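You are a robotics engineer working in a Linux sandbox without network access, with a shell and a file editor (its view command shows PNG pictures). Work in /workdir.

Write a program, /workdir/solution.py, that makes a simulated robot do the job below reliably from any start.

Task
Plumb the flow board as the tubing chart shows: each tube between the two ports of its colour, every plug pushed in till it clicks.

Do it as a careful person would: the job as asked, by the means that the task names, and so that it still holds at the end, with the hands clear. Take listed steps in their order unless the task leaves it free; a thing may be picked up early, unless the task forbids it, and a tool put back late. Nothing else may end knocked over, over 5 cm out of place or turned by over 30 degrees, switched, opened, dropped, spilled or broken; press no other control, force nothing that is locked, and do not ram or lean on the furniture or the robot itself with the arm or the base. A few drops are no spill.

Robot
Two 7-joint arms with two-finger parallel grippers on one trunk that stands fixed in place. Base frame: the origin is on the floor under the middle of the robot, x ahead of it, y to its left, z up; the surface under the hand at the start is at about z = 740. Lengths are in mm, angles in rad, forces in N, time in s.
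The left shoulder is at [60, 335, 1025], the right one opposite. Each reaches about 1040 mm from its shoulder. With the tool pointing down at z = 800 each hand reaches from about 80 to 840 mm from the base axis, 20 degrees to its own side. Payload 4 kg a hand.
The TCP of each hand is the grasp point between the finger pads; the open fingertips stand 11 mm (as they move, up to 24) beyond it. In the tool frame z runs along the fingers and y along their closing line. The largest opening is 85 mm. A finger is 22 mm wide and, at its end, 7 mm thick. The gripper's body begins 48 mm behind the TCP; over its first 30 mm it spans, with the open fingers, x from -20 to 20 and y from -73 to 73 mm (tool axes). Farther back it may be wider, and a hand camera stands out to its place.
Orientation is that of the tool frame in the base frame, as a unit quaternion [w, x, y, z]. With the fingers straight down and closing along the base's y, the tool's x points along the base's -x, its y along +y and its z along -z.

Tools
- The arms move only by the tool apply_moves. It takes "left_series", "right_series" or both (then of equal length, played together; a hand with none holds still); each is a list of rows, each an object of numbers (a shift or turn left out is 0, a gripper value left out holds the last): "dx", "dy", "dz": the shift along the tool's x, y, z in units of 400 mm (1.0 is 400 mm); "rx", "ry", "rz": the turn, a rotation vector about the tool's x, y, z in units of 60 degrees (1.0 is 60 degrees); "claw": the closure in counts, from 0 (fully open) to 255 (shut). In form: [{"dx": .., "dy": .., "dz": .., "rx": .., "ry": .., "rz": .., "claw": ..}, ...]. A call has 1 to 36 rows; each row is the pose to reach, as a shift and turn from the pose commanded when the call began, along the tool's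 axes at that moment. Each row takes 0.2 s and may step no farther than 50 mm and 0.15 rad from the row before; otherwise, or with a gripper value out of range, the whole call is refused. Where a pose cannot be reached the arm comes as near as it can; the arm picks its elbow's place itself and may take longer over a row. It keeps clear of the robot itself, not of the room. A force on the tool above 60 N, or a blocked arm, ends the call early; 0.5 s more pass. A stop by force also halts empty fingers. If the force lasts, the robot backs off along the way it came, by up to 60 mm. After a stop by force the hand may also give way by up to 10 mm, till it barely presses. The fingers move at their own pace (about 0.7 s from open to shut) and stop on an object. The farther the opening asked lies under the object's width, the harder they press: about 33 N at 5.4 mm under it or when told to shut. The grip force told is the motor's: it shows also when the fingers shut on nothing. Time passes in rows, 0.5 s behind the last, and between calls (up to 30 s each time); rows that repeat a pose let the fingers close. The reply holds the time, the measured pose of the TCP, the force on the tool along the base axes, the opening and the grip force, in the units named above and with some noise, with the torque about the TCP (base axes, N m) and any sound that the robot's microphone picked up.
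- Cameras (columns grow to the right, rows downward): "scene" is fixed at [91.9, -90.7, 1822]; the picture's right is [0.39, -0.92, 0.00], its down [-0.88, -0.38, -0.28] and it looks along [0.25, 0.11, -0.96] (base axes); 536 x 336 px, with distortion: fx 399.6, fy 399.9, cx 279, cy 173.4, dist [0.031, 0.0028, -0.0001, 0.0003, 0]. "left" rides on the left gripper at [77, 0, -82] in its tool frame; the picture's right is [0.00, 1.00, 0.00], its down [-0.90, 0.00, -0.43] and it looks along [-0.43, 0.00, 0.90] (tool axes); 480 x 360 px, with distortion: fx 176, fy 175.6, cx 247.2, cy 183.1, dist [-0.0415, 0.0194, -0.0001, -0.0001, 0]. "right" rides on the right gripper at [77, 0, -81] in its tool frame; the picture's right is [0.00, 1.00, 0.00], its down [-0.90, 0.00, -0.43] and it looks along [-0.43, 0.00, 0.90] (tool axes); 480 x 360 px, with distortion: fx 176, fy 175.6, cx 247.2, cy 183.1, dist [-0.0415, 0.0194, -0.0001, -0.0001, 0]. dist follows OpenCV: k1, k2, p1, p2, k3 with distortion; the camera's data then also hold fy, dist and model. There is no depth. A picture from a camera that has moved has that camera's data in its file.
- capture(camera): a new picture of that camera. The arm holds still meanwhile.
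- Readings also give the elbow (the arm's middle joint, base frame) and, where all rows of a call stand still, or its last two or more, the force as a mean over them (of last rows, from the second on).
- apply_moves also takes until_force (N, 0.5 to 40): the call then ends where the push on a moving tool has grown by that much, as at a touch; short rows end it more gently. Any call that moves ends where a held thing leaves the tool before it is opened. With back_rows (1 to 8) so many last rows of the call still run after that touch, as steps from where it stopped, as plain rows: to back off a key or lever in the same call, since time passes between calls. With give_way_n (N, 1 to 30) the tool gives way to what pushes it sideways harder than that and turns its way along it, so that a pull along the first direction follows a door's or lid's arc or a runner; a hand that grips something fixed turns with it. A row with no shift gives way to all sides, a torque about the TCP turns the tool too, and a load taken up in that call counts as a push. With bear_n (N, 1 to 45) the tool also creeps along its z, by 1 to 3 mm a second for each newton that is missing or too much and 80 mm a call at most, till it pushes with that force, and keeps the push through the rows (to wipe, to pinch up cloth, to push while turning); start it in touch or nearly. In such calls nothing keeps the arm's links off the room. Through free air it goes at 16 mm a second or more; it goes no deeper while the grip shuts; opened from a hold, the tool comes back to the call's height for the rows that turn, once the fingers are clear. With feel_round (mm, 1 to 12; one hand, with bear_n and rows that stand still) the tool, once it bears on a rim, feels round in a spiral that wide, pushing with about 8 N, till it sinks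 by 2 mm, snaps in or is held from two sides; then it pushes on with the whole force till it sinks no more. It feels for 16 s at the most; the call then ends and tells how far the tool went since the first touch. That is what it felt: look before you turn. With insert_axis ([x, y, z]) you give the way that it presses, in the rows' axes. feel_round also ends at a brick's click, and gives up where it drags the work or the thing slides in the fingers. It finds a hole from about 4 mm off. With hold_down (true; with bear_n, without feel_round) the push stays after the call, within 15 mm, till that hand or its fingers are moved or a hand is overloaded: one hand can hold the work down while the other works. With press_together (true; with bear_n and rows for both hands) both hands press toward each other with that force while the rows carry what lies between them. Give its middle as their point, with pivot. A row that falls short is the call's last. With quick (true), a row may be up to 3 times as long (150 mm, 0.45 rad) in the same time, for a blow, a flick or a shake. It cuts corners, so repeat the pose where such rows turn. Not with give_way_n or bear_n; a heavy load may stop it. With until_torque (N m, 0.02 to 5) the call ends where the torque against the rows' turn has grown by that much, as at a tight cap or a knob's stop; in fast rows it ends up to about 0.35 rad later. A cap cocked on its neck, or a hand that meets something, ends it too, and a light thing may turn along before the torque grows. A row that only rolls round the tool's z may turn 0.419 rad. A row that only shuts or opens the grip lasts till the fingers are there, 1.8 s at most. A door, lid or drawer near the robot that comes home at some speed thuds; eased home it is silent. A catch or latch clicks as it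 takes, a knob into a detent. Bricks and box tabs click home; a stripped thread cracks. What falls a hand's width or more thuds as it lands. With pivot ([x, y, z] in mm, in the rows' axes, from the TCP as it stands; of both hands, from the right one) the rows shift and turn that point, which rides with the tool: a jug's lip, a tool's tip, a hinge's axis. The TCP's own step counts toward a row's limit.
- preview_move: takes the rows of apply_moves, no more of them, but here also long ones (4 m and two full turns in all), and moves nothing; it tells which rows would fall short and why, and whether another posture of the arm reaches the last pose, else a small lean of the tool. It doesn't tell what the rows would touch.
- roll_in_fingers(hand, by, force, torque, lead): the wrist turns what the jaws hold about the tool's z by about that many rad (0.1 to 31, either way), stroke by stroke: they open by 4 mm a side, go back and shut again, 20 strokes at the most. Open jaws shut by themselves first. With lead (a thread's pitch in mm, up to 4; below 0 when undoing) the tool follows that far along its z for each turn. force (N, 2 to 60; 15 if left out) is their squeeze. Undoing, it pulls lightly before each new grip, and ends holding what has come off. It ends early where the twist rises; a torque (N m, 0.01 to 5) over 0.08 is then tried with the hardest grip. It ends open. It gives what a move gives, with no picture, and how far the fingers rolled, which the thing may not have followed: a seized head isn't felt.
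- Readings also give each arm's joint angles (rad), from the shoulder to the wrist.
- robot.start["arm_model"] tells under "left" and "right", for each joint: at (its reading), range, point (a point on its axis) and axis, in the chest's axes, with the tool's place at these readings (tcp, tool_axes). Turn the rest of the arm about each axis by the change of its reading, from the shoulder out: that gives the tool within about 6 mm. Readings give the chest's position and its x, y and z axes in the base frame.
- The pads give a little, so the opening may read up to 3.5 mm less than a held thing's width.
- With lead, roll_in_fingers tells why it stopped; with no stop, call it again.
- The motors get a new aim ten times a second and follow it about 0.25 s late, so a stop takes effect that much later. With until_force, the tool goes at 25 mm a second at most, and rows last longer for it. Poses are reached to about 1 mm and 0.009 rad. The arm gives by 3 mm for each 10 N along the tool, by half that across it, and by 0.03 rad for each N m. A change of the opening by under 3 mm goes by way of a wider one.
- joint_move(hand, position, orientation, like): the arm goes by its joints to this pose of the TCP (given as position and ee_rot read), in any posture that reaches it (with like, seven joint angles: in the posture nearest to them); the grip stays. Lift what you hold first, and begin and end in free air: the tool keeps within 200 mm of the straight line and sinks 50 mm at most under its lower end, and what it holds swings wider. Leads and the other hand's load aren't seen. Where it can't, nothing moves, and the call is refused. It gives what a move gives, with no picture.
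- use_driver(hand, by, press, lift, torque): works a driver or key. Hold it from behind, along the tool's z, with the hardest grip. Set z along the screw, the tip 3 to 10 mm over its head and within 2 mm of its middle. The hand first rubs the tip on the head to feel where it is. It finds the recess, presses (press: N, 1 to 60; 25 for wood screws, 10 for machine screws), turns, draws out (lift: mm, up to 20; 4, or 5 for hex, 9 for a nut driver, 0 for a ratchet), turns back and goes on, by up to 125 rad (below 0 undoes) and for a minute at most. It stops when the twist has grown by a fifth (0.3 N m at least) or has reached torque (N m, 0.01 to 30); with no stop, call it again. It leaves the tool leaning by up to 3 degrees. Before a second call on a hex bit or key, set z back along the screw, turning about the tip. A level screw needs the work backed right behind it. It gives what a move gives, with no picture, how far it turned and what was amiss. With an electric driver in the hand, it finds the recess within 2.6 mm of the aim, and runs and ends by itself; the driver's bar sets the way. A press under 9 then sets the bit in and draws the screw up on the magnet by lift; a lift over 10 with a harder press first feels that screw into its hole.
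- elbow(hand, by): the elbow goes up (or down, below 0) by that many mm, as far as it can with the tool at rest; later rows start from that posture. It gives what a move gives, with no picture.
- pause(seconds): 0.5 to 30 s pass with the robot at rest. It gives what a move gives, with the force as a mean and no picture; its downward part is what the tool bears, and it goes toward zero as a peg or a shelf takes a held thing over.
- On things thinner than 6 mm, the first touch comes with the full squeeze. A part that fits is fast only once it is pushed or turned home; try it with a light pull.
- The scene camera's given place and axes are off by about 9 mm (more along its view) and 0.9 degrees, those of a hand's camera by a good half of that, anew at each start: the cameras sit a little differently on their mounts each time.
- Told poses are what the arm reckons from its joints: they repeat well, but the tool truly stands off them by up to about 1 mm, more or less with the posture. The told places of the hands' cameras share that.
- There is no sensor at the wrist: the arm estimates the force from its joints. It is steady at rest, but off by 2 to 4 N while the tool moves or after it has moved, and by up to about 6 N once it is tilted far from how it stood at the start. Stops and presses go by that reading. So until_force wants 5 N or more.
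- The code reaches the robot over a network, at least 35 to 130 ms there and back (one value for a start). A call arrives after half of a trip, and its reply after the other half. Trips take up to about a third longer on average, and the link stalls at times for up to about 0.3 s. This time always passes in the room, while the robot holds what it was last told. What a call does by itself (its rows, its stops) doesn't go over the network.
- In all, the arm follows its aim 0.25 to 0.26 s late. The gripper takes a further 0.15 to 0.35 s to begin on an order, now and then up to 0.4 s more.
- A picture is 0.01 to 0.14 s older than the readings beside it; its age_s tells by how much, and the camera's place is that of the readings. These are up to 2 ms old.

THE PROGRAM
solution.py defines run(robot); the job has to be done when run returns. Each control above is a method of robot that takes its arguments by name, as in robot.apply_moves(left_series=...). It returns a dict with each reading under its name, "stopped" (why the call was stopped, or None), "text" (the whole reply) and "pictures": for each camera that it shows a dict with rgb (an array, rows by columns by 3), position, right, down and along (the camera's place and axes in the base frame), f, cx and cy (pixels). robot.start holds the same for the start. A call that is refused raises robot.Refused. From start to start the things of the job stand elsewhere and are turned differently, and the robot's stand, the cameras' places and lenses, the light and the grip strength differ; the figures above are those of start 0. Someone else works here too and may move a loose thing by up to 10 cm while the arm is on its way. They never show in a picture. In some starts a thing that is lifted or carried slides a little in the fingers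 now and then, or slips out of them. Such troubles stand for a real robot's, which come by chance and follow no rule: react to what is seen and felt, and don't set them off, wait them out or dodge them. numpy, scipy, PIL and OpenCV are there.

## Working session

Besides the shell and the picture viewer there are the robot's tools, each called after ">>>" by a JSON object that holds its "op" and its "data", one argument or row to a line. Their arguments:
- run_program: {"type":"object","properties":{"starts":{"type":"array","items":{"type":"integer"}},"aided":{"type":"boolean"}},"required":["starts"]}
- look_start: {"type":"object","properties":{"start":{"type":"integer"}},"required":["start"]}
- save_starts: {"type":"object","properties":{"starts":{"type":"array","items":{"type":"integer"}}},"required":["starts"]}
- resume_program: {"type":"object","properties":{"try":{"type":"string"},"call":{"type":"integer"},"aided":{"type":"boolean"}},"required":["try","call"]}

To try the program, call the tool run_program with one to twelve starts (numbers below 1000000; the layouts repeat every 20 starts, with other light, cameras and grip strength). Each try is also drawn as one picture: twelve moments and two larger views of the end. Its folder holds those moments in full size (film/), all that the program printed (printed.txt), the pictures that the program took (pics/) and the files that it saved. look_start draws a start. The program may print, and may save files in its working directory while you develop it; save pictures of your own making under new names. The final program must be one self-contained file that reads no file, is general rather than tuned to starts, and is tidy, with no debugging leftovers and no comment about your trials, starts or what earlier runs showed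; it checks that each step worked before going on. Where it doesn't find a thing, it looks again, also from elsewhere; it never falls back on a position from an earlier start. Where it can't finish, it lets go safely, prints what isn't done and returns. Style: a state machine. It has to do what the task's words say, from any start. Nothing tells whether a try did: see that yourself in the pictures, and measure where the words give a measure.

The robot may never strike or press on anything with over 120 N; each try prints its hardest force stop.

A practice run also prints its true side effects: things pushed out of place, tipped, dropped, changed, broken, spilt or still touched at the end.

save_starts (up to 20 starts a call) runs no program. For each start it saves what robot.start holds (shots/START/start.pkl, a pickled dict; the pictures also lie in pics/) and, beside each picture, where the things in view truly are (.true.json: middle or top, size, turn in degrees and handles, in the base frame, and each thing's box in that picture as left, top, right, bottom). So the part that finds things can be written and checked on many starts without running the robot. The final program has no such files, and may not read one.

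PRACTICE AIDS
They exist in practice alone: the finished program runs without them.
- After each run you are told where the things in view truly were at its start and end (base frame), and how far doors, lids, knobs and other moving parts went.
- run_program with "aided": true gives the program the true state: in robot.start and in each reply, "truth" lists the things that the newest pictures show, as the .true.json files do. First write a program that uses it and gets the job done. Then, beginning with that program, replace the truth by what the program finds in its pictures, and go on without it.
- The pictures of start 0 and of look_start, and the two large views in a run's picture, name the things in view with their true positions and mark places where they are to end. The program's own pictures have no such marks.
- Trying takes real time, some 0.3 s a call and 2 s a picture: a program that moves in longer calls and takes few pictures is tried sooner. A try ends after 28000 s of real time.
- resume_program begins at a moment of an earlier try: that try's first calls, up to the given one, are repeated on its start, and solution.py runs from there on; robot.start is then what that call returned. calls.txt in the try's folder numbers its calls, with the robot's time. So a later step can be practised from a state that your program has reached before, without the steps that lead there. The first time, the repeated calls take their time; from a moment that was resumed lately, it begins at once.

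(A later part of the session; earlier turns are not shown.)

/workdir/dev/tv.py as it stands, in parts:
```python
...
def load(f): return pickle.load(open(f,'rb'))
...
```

View /workdir/v/a.png

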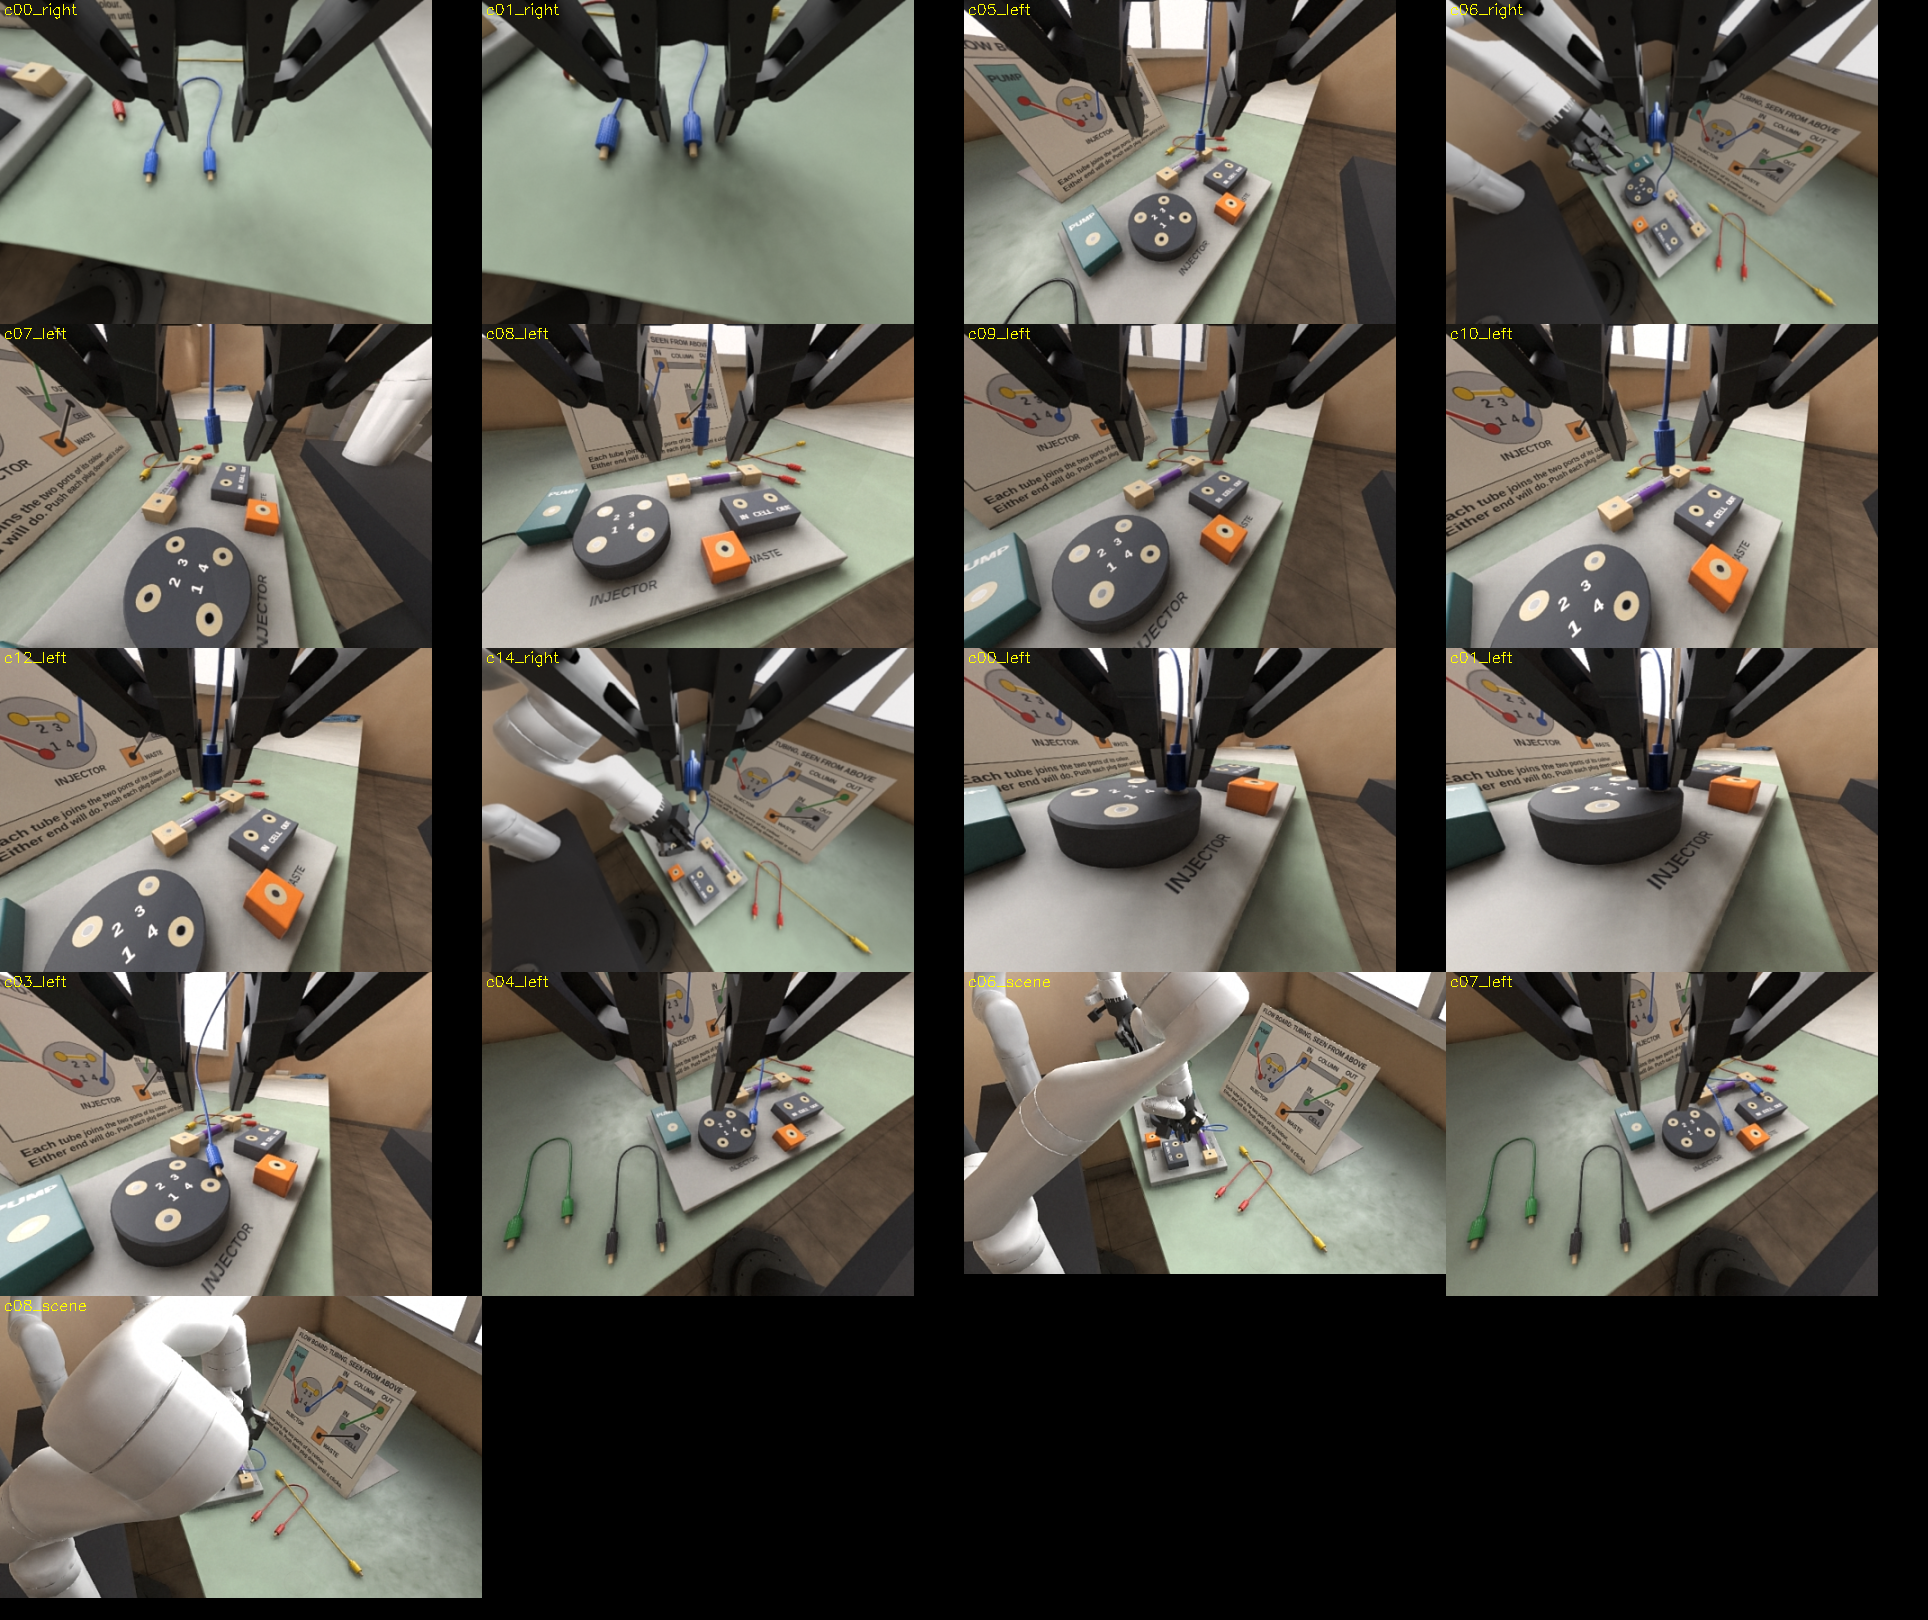

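View /workdir/runs/007_start7/film.png

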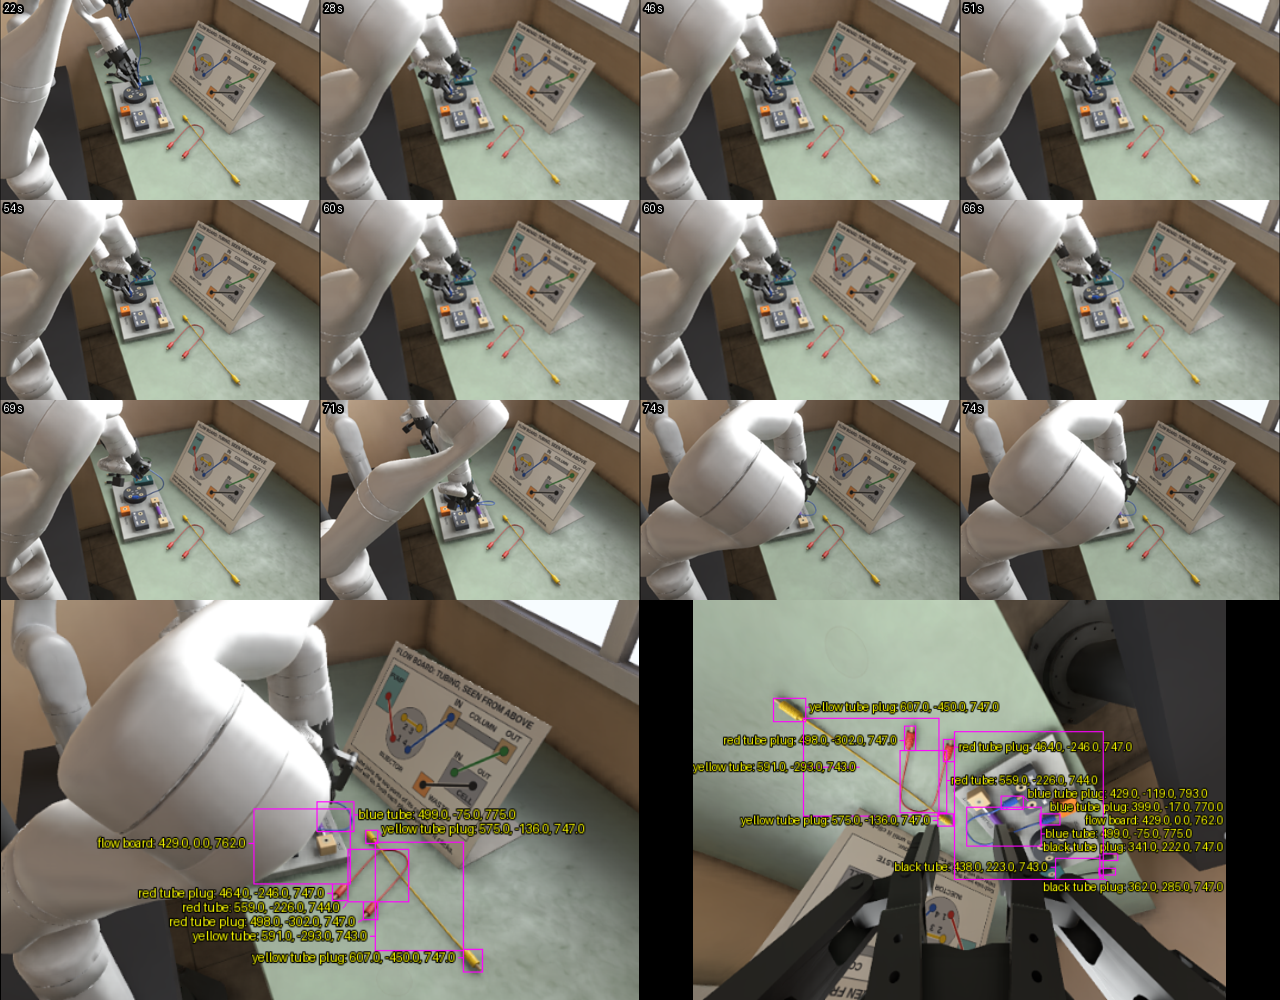

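```bash
cd /workdir; cut -c1-260 runs/007_start7/log.txt | head -50; grep move runs/004_start7/printed.txt | cut -c1-200; python -c "
import pickle
d=pickle.load(open('runs/007_start7/c01_left.pkl','rb')); print({k:v for k,v in d['state'].items() if k not in ('truth','arm_model')}); print({k:v for k,v in d['pic'].items() if k!='rgb'}); print(d['state']['arm_model']['left'])"
```

```text
move err 0.7 t 25.0 rt 4 left [388.7, 44.6, 836.7] F [-0.1, -2.1, -1.0] w 14.0 g 32.0 q [0.614, 0.539, 0.049, 2.529, 0.36, -0.644, 3.06] stop None ["left joints allow a turn about the tool's z of: [0.175, -6.283]", "right joints allow a turn about the tool's z
move err 0.1 t 25.0 rt 4 right [400.1, -119.9, 1000.0] F [-1.2, 2.0, 1.5] w 13.7 g 32.3 q [-0.843, 0.654, -1.81, 2.147, 0.944, 0.785, 2.597] stop None ["left joints allow a turn about the tool's z of: [0.175, -6.283]", "right joints allow a turn about the tool
move err 1.0 t 26.5 rt 6 left [391.4, 46.1, 825.3] F [-1.3, -3.4, -1.3] w 14.0 g 31.5 q [0.613, 0.588, 0.065, 2.532, 0.361, -0.698, 3.072] stop None ["left joints allow a turn about the tool's z of: [0.0, -6.283]"]
move err 1.2 t 27.9 rt 7 left [391.4, 46.0, 825.5] F [-1.2, -3.4, -1.3] w 14.0 g 31.6 q [0.613, 0.586, 0.065, 2.532, 0.361, -0.696, 3.072] stop None ["left joints allow a turn about the tool's z of: [0.0, -6.283]"]
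move err 10.9 t 46.0 rt 28 left [390.6, 46.4, 813.6] F [0.5, -1.7, -0.9] w 14.0 g 31.9 q [0.557, 0.651, 0.096, 2.532, 0.522, -0.789, 3.075] stop stopped in row 5 (left hand): it sank and bears again, or is held from two sides; the commanded pose is now the mea
cap c00_left 46.0 rt 29
move err 1.1 t 47.1 rt 30 left [390.6, 46.4, 813.5] F [0.5, -1.5, 1.3] w 14.0 g 31.6 q [0.555, 0.653, 0.096, 2.532, 0.522, -0.792, 3.077] stop None ["left joints allow a turn about the tool's z of: [0.175, -6.283]"]
move err 2.3 t 48.1 rt 31 left [390.6, 46.4, 813.5] F [-0.7, 0.2, 4.7] w 14.0 g 32.0 q [0.569, 0.653, 0.115, 2.532, 0.536, -0.798, 3.063] stop None ["left joints allow a turn about the tool's z of: [0.0, -6.283]"]
move err 3.5 t 49.0 rt 32 left [390.6, 46.5, 813.5] F [-1.1, 0.6, 7.2] w 14.0 g 31.3 q [0.569, 0.654, 0.115, 2.534, 0.536, -0.801, 3.063] stop None ["left joints allow a turn about the tool's z of: [0.0, -6.283]"]
move err 3.2 t 50.0 rt 33 left [390.5, 46.6, 812.0] F [-1.1, 0.9, 7.9] w 14.0 g 31.6 q [0.569, 0.661, 0.117, 2.534, 0.534, -0.808, 3.067] stop None ["left joints allow a turn about the tool's z of: [0.0, -6.283]", 'heard: snap']
move err 3.8 t 51.0 rt 34 left [390.5, 46.5, 811.4] F [-1.7, 1.5, 9.9] w 14.0 g 32.0 q [0.571, 0.665, 0.119, 2.536, 0.531, -0.815, 3.07] stop None ["left joints allow a turn about the tool's z of: [0.0, -6.283]"]
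move err 5.0 t 52.0 rt 35 left [390.4, 46.5, 811.4] F [-2.1, 2.2, 12.2] w 14.0 g 31.9 q [0.571, 0.667, 0.119, 2.538, 0.531, -0.82, 3.072] stop None ["left joints allow a turn about the tool's z of: [0.0, -6.283]"]
move err 6.1 t 53.0 rt 36 left [390.4, 46.5, 811.3] F [-2.9, 2.7, 14.5] w 14.0 g 31.8 q [0.571, 0.668, 0.12, 2.539, 0.529, -0.826, 3.075] stop None ["left joints allow a turn about the tool's z of: [0.0, -6.283]"]
move err 7.3 t 54.0 rt 37 left [390.3, 46.5, 811.3] F [-3.6, 3.2, 16.5] w 14.0 g 31.6 q [0.583, 0.672, 0.138, 2.541, 0.538, -0.836, 3.065] stop None ["left joints allow a turn about the tool's z of: [0.0, -6.283]"]
cap c01_left 54.0 rt 37
cap c02_scene 54.0 rt 38
move err 5.3 t 55.2 rt 39 left [390.3, 46.4, 811.3] F [-2.8, 2.7, 14.6] w 14.0 g 31.3 q [0.585, 0.67, 0.138, 2.539, 0.538, -0.833, 3.063] stop None ["left joints allow a turn about the tool's z of: [0.0, -6.283]"]
move err 3.3 t 56.2 rt 40 left [390.4, 46.3, 811.3] F [-2.2, 1.7, 10.3] w 14.0 g 31.2 q [0.585, 0.667, 0.138, 2.538, 0.539, -0.824, 3.06] stop None ["left joints allow a turn about the tool's z of: [0.0, -6.283]"]
move err 1.4 t 57.2 rt 41 left [390.4, 46.3, 811.4] F [-1.7, 0.8, 5.9] w 14.0 g 31.9 q [0.586, 0.663, 0.136, 2.534, 0.541, -0.815, 3.054] stop None ["left joints allow a turn about the tool's z of: [0.0, -6.283]"]
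move err 0.6 t 58.2 rt 42 left [390.5, 46.2, 811.4] F [-1.5, -0.2, 1.0] w 14.0 g 31.4 q [0.586, 0.66, 0.136, 2.532, 0.543, -0.805, 3.049] stop None ["left joints allow a turn about the tool's z of: [0.0, -6.283]"]
move err 0.9 t 59.9 rt 43 left [390.5, 46.0, 813.2] F [0.1, -0.6, -2.8] w 14.0 g 32.0 q [0.571, 0.648, 0.11, 2.527, 0.532, -0.78, 3.06] stop None ["left joints allow a turn about the tool's z of: [0.0, -6.283]"]
move err 0.7 t 60.9 rt 45 left [390.7, 46.1, 815.4] F [-0.5, 0.3, -2.9] w 14.0 g 31.2 q [0.569, 0.641, 0.108, 2.527, 0.536, -0.771, 3.054] stop None ["left joints allow a turn about the tool's z of: [0.175, -6.283]"]
move err 2.9 t 61.9 rt 46 left [390.8, 46.2, 820.9] F [-3.3, 0.4, -2.4] w 14.0 g 31.9 q [0.56, 0.621, 0.105, 2.529, 0.55, -0.764, 3.047] stop None ["left joints allow a turn about the tool's z of: [0.175, -6.283]", 'heard: pop']
move err 0.5 t 63.6 rt 48 left [390.8, 46.2, 819.6] F [-1.2, -2.8, 0.8] w 14.0 g 31.9 q [0.564, 0.627, 0.106, 2.531, 0.543, -0.77, 3.051] stop None ["left joints allow a turn about the tool's z of: [0.175, -6.283]"]
grip 180 t 64.8 rt 49 left [390.5, 46.5, 819.2] F [-1.0, -1.8, -0.7] w 25.0 g 0.0 q [0.564, 0.628, 0.108, 2.531, 0.543, -0.771, 3.051] stop None ["left joints allow a turn about the tool's z of: [0.175, -6.283]"]
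move err 0.3 t 65.8 rt 50 left [390.2, 46.5, 879.1] F [-0.1, -2.7, -1.3] w 25.0 g 0.0 q [0.593, 0.389, 0.138, 2.491, 0.764, -0.541, 2.787] stop None ["left joints allow a turn about the tool's z of: [0.524, -6.283]"]
cap c03_left 65.8 rt 50
move err 0.8 t 68.9 rt 52 left [379.7, 150.7, 949.9] F [-0.6, 0.0, -0.3] w 25.0 g 0.0 q [-0.469, 0.389, -1.255, 2.04, 0.541, 0.864, 2.601] stop None ["left joints allow a turn about the tool's z of: [1.222, -6.283]"]
cap c04_left 68.9 rt 53
cap c05_scene 68.9 rt 53
move err 1.0 t 70.6 rt 55 right [419.4, -120.5, 849.4] F [-1.9, 1.6, 1.4] w 13.7 g 31.6 q [-0.298, 0.829, -1.236, 2.035, 1.072, 0.883, 2.524] stop None ["right joints allow a turn about the tool's z of: [6.283, -0.698]"]
cap c06_scene 70.6 rt 56
grip 150 t 72.1 rt 57 right [419.4, -120.6, 849.7] F [-1.6, 1.0, 1.3] w 35.1 g 0.0 q [-0.3, 0.829, -1.236, 2.035, 1.072, 0.883, 2.524] stop None ["right joints allow a turn about the tool's z of: [6.283, -0.698]"]
move err 1.0 t 73.7 rt 57 right [419.9, -250.3, 1001.0] F [-1.7, 1.5, 1.2] w 35.5 g 0.0 q [-0.862, 0.859, -1.847, 1.892, 0.862, 1.389, 2.885] stop None ["right joints allow a turn about the tool's z of: [6.283, -0.524]"]
cap c07_left 73.7 rt 58
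cap c08_scene 73.7 rt 59
move err 1.0 t 2.2 rt 1 right [406.1, -379.7, 825.1] F [-1.5, -0.4, 0.7] w 35.1 g 0.0 q [-0.922, 0.843, -1.208, 2.112, 1.016, 0.962, 2.424] stop None ["right joints allow a turn about the tool's z of:
move err 0.4 t 3.2 rt 2 right [407.1, -379.2, 765.7] F [-1.9, 1.7, 2.1] w 35.1 g 0.1 q [-0.829, 0.942, -1.052, 2.145, 1.189, 0.857, 2.3] stop None ["right joints allow a turn about the tool's z of: [6
move err 1.4 t 6.5 rt 6 right [407.2, -378.5, 966.4] F [-1.1, 0.3, 0.0] w 13.7 g 31.6 q [-1.1, 0.653, -1.506, 1.894, 0.688, 1.276, 2.672] stop None ["right joints allow a turn about the tool's z of: [
move err 0.5 t 9.1 rt 11 right [380.2, -79.9, 1189.6] F [-1.5, 0.6, 0.1] w 13.7 g 32.3 q [-0.312, 0.461, -1.602, 1.271, 0.527, 1.689, 2.876] stop None ["right joints allow a turn about the tool's z of
move err 0.4 t 11.8 rt 16 left [380.2, 79.9, 960.3] F [0.0, -0.1, 1.1] w 45.2 g 0.1 q [-0.553, 0.253, -1.257, 2.238, 0.382, 0.326, 3.054] stop None ["left joints allow a turn about the tool's z of: [0
move err 0.6 t 13.6 rt 19 left [412.0, 20.9, 893.6] F [0.0, -0.1, -0.3] w 45.2 g 0.0 q [-0.368, 0.878, -1.335, 2.04, 1.033, 0.583, 3.061] stop None ["left joints allow a turn about the tool's z of: [0
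move err 1.1 t 16.2 rt 23 left [374.3, -8.6, 893.9] F [1.0, 0.1, 0.0] w 45.2 g 0.1 q [0.932, 0.372, -0.131, 2.152, 1.1, 0.424, 1.463] stop None ["left joints allow a turn about the tool's z of: [1.745
move err 0.5 t 18.0 rt 25 left [389.2, 10.3, 894.1] F [-0.1, -2.4, 0.8] w 45.2 g 0.1 q [0.253, 0.386, -0.586, 2.22, 1.145, 0.162, 2.168] stop None ["left joints allow a turn about the tool's z of: [1.
move err 0.6 t 19.5 rt 27 left [414.9, -20.3, 893.4] F [-1.1, 0.2, -2.1] w 45.2 g 0.1 q [0.246, 0.476, -0.648, 2.1, 1.1, 0.251, 2.227] stop None ["left joints allow a turn about the tool's z of: [1.04
{'stopped': None, 'text': 'taken', 'time': 54.0, 'left_position': [390.3, 46.5, 811.3], 'left_ee_rot': [0.317, 0.427, 0.83, -0.17], 'left_force': [-3.6, 3.2, 16.5], 'left_torque': [0.15, 0.05, -0.04], 'left_width': 14.0, 'left_grasp_force': 31.6, 'left_joint angles': [0.583, 0.672, 0.138, 2.541, 0.538, -0.836, 3.065], 'left_elbow': [282.0, 189.9, 1353.9], 'right_position': [399.8, -119.7, 1000.4], 'right_ee_rot': [0.233, -0.408, 0.876, 0.109], 'right_force': [-2.1, 1.0, 1.6], 'right_torque': [-0.12, -0.2, 0.02], 'right_width': 13.7, 'right_grasp_force': 31.8, 'right_joint angles': [-0.841, 0.653, -1.81, 2.145, 0.944, 0.787, 2.597], 'right_elbow': [217.1, -526.0, 1363.0], 'chest position': [-0.4, -0.0, 1024.7], 'chest axes': [[1.0, 0.0, 0.0003], [0.0, 1.0, -0.0001], [-0.0003, 0.0001, 1.0]], 'taken': '', "left joints allow a turn about the tool's z of": [0.0, -6.283], "right joints allow a turn about the tool's z of": [6.283, -0.698], 'left_mean force': [-0.06, -0.46, 5.29], 'right_mean force': [-1.35, 1.69, 1.7], 'left hand out of reach, approached as far as the arm can': 'row 5 (row 5: joint 4, 7 at its end (1 is at the shoulder); short by 0.0 mm and 0.0 rad)', 'the left tool went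 since the first touch': [-1.3, 1.6, -7.9], 'stopped in row 5 (left hand)': 'it sank and bears again, or is held from two sides; the commanded pose is now the measured one', 'heard': 'snap'}
{'position': array([325. , 137.6, 820.1]), 'right': array([ 0.8164,  0.5773, -0.011 ]), 'down': array([ 0.2282, -0.305 ,  0.9246]), 'along': array([ 0.5304, -0.7573, -0.3808]), 'f': 176.0, 'cx': 247.2, 'cy': 183.1, 'fy': 175.6, 'dist': array([-0.0415,  0.0194, -0.0001, -0.0001,  0.    ]), 'model': 'radial', 'age_s': 0.03}
{'at': [0.12305, 0.37437, -0.54978, 1.47009, 0.19722, 1.35193, 2.45725], 'range': [[-3.05433, 3.05433], [-2.19911, 2.19911], [-3.05433, 3.05433], [0.03491, 2.53073], [-3.05433, 3.05433], [-2.04204, 2.04204], [-3.05433, 3.05433]], 'point': [[60.0, 330.0, -128.4], [60.7, 335.3, 0.0], [137.8, 332.2, 195.8], [210.4, 317.8, 392.8], [364.3, 184.1, 348.9], [444.3, 118.5, 325.9], [444.3, 118.4, 158.4]], 'axis': [[0.0, 0.0, -1.0], [0.1227, 0.9924, 0.0], [0.363, -0.0449, 0.9307], [0.5873, 0.7865, -0.1911], [0.7563, -0.6173, -0.2168], [0.6324, 0.7747, 0.0001], [0.0004, -0.0002, -1.0]], 'slides': [False, False, False, False, False, False, False], 'tcp': [444.3, 118.4, 16.4], 'tool_axes': [[-1.0, 0.0003, -0.0004], [0.0003, 1.0, -0.0002], [0.0004, -0.0002, -1.0]]}
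```

```bash
cd /workdir; ls -la runs/007_start7/pics | head -20; cat runs/007_start7/pics/*left*.json | head -c 1500; echo; cat runs/007_start7/calls.txt | cut -c1-150 | tail -12; df -h /workdir | tail -1; python - <<'E'
import pickle,numpy as np
for s in range(20):
    d=pickle.load(open(f'shots/{s}/start.pkl','rb'))
    print(s,d['left_joint angles'],d['right_joint angles'],d['left_ee_rot'],d['right_ee_rot'],d['left_elbow'],d['right_elbow'])
E
```

```text
total 2548
drwxr-xr-x 2 agent agent   4096 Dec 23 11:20 .
drwxr-xr-x 4 agent agent   4096 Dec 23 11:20 ..
-rw-r--r-- 1 agent agent    277 Jan  1  1970 031_right.json
-rw-r--r-- 1 agent agent 226055 Jan  1  1970 031_right.png
-rw-r--r-- 1 agent agent    276 Jan  1  1970 038_left.json
-rw-r--r-- 1 agent agent 242072 Jan  1  1970 038_left.png
-rw-r--r-- 1 agent agent    274 Jan  1  1970 048_left.json
-rw-r--r-- 1 agent agent 242272 Jan  1  1970 048_left.png
-rw-r--r-- 1 agent agent    274 Jan  1  1970 049_scene.json
-rw-r--r-- 1 agent agent 270037 Jan  1  1970 049_scene.png
-rw-r--r-- 1 agent agent    277 Jan  1  1970 062_left.json
-rw-r--r-- 1 agent agent 258562 Jan  1  1970 062_left.png
-rw-r--r-- 1 agent agent    277 Jan  1  1970 064_left.json
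-rw-r--r-- 1 agent agent 246669 Jan  1  1970 064_left.png
-rw-r--r-- 1 agent agent    274 Jan  1  1970 065_scene.json
-rw-r--r-- 1 agent agent 269636 Jan  1  1970 065_scene.png
-rw-r--r-- 1 agent agent    274 Jan  1  1970 067_scene.json
-rw-r--r-- 1 agent agent 272439 Jan  1  1970 067_scene.png
-rw-r--r-- 1 agent agent    277 Jan  1  1970 070_left.json
{"position": [325.3, 137.5, 823.5], "right": [0.8155, 0.5786, -0.0128], "down": [0.235, -0.3109, 0.9209], "along": [0.5289, -0.7541, -0.3895], "f": 176.0, "cx": 247.2, "cy": 183.1, "fy": 175.6, "dist": [-0.0415, 0.0194, -0.0001, -0.0001, 0], "model": "radial", "age_s": 0.039}{"position": [325.0, 137.6, 820.1], "right": [0.8164, 0.5773, -0.011], "down": [0.2282, -0.305, 0.9246], "along": [0.5304, -0.7573, -0.3808], "f": 176.0, "cx": 247.2, "cy": 183.1, "fy": 175.6, "dist": [-0.0415, 0.0194, -0.0001, -0.0001, 0], "model": "radial", "age_s": 0.03}{"position": [325.0, 137.3, 888.9], "right": [0.8151, 0.5792, -0.0123], "down": [0.2343, -0.3103, 0.9213], "along": [0.5298, -0.7538, -0.3887], "f": 176.0, "cx": 247.2, "cy": 183.1, "fy": 175.6, "dist": [-0.0415, 0.0194, -0.0001, -0.0001, 0], "model": "radial", "age_s": 0.034}{"position": [301.4, 195.2, 1016.4], "right": [0.4998, 0.8661, -0.0005], "down": [0.7039, -0.4059, 0.5829], "along": [0.5047, -0.2917, -0.8126], "f": 176.0, "cx": 247.2, "cy": 183.1, "fy": 175.6, "dist": [-0.0415, 0.0194, -0.0001, -0.0001, 0], "model": "radial", "age_s": 0.04}{"position": [301.5, 195.0, 1016.2], "right": [0.5007, 0.8656, -0.0003], "down": [0.7039, -0.407, 0.5822], "along": [0.5038, -0.2918, -0.8131], "f": 176.0, "cx": 247.2, "cy": 183.1, "fy": 175.6, "dist": [-0.0415, 0.0194, -0.0001, -0.0001, 0], "model": "radial", "age_s": 0.049}
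50 64.8 s apply_moves
51 65.8 s apply_moves
52 65.8 s capture
53 68.9 s apply_moves
54 69.0 s capture
55 69.1 s capture
56 70.6 s apply_moves
57 70.7 s capture
58 72.1 s apply_moves
59 73.7 s apply_moves
60 73.8 s capture
61 73.9 s capture
/dev/vda        252G  1.6G   80G   2% /
0 [0.065, 0.286, -0.511, 1.454, 0.14, 1.438, 2.564] [-0.113, 0.332, -0.768, 1.485, 0.232, 1.417, 2.48] [0.0, 0.0, 1.0, 0.001] [0.0, -0.001, 1.0, 0.0] [176.2, 329.1, 1429.1] [191.1, -351.9, 1423.9]
1 [-0.099, 0.539, -0.74, 1.353, 0.36, 1.386, 2.506] [-0.688, 0.716, -1.243, 1.44, 0.675, 1.459, 2.592] [-0.001, -0.001, 1.0, 0.0] [0.0, 0.0, 1.0, 0.0] [271.0, 358.3, 1388.1] [263.8, -510.1, 1345.9]
2 [-0.005, 0.384, -0.744, 1.395, 0.257, 1.459, 2.412] [-0.538, 0.689, -1.08, 1.393, 0.604, 1.41, 2.606] [0.0, 0.0, 1.0, -0.001] [0.0, 0.0, 1.0, 0.001] [213.9, 338.1, 1416.1] [282.1, -471.9, 1352.9]
3 [0.798, 0.356, -0.021, 1.26, 0.007, 1.522, 2.321] [2.058, -0.658, 1.342, 1.625, 0.642, 1.665, 2.438] [0.0, -0.001, 1.0, -0.001] [0.001, 0.0, 1.0, 0.0] [166.1, 229.0, 1418.8] [188.0, -548.0, 1360.9]
4 [-0.251, 0.511, -0.892, 1.351, 0.393, 1.464, 2.524] [-0.592, 0.672, -1.337, 1.587, 0.661, 1.412, 2.337] [-0.001, 0.0, 1.0, 0.001] [0.001, 0.0, 1.0, 0.0] [253.0, 387.9, 1394.0] [268.3, -482.1, 1357.9]
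5 [-0.173, 0.461, -0.716, 1.372, 0.3, 1.419, 2.604] [-0.717, 0.583, -1.417, 1.497, 0.574, 1.548, 2.457] [0.0, -0.001, 1.0, 0.0] [0.0, 0.0, 1.0, 0.0] [240.1, 367.9, 1402.9] [224.1, -487.1, 1380.1]
6 [-0.127, 0.56, -0.77, 1.407, 0.389, 1.33, 2.484] [-0.305, 0.51, -0.857, 1.525, 0.394, 1.288, 2.543] [0.0, -0.001, 1.0, -0.001] [0.0, -0.001, 1.0, 0.0] [276.9, 365.1, 1384.3] [249.9, -398.1, 1394.1]
7 [0.122, 0.375, -0.55, 1.47, 0.197, 1.353, 2.457] [-0.606, 0.593, -1.375, 1.408, 0.581, 1.597, 2.429] [0.0, 0.0, 1.0, 0.0] [0.0, 0.0, 1.0, 0.0] [210.2, 318.0, 1417.9] [243.2, -469.9, 1377.1]
8 [0.166, 0.279, -0.391, 1.403, 0.106, 1.48, 2.588] [-0.597, 0.578, -1.007, 1.538, 0.501, 1.304, 2.67] [0.0, 0.0, 1.0, 0.0] [-0.001, 0.0, 1.0, -0.001] [173.0, 317.1, 1430.0] [242.1, -463.1, 1380.2]
9 [-0.269, 0.592, -0.963, 1.445, 0.487, 1.358, 2.426] [-0.379, 0.489, -0.874, 1.59, 0.389, 1.248, 2.578] [0.0, 0.0, 1.0, 0.0] [0.0, 0.0, 1.0, 0.0] [280.0, 399.1, 1377.1] [237.0, -408.0, 1398.9]
10 [0.267, 0.375, -0.408, 1.335, 0.147, 1.463, 2.475] [-0.677, 0.59, -1.389, 1.491, 0.579, 1.538, 2.443] [0.0, -0.001, 1.0, 0.0] [0.0, 0.0, 1.0, 0.0] [208.1, 295.9, 1417.2] [232.1, -482.0, 1377.9]
11 [0.124, 0.393, -0.59, 1.421, 0.218, 1.393, 2.424] [-0.726, 0.553, -1.379, 1.503, 0.539, 1.527, 2.499] [0.0, 0.0, 1.0, 0.0] [0.0, -0.002, 1.0, 0.002] [217.8, 317.1, 1415.0] [214.1, -480.9, 1385.8]
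12 [0.035, 0.321, -0.576, 1.511, 0.176, 1.361, 2.517] [-0.433, 0.569, -1.079, 1.52, 0.508, 1.356, 2.452] [0.0, 0.0, 1.0, 0.0] [0.0, 0.0, 1.0, 0.0] [189.9, 332.1, 1424.9] [258.2, -430.7, 1382.1]
13 [-0.236, 0.59, -0.908, 1.461, 0.469, 1.318, 2.435] [-0.634, 0.545, -1.299, 1.47, 0.522, 1.518, 2.492] [0.0, -0.001, 1.0, 0.0] [0.0, -0.001, 1.0, 0.0] [281.0, 391.0, 1377.0] [225.0, -464.0, 1387.9]
14 [0.262, 0.41, -0.461, 1.34, 0.18, 1.431, 2.426] [0.408, 0.689, 1.173, 1.381, -0.63, 1.475, -2.409] [0.0, -0.001, 1.0, 0.0] [0.0, 0.0, 1.0, -0.001] [220.9, 293.1, 1412.0] [313.9, -230.0, 1345.9]
15 [-0.143, 0.33, -0.824, 1.405, 0.241, 1.51, 2.473] [-0.04, 0.55, -0.679, 1.344, 0.342, 1.365, 2.505] [0.0, -0.001, 1.0, 0.0] [0.0, 0.0, 1.0, 0.0] [188.9, 356.0, 1424.1] [276.0, -344.9, 1386.1]
16 [0.735, 0.363, -0.077, 1.494, 0.028, 1.286, 2.327] [0.677, 0.581, 1.445, 1.587, -0.578, 1.487, -2.344] [0.0, 0.0, 1.0, 0.001] [0.001, -0.001, 1.0, -0.001] [174.0, 234.0, 1418.0] [250.9, -191.1, 1373.1]
17 [-0.134, 0.325, -0.803, 1.421, 0.232, 1.492, 2.484] [-0.225, 0.56, -0.895, 1.405, 0.435, 1.381, 2.466] [0.0, 0.0, 1.0, 0.0] [0.0, -0.001, 1.0, 0.0] [187.0, 354.9, 1425.0] [271.8, -386.1, 1383.9]
18 [-0.068, 0.302, -0.684, 1.477, 0.192, 1.426, 2.517] [-0.599, 0.517, -1.243, 1.431, 0.487, 1.532, 2.524] [0.002, -0.002, 1.0, -0.001] [0.0, -0.001, 1.0, 0.0] [180.9, 344.9, 1427.9] [222.1, -452.1, 1393.9]
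19 [-0.173, 0.33, -0.506, 1.426, 0.159, 1.428, 2.808] [-0.157, 0.305, -0.791, 1.452, 0.216, 1.473, 2.51] [0.0, 0.0, 1.0, 0.0] [0.0, 0.0, 1.0, 0.0] [189.9, 359.2, 1423.8] [179.9, -356.1, 1427.1]
```

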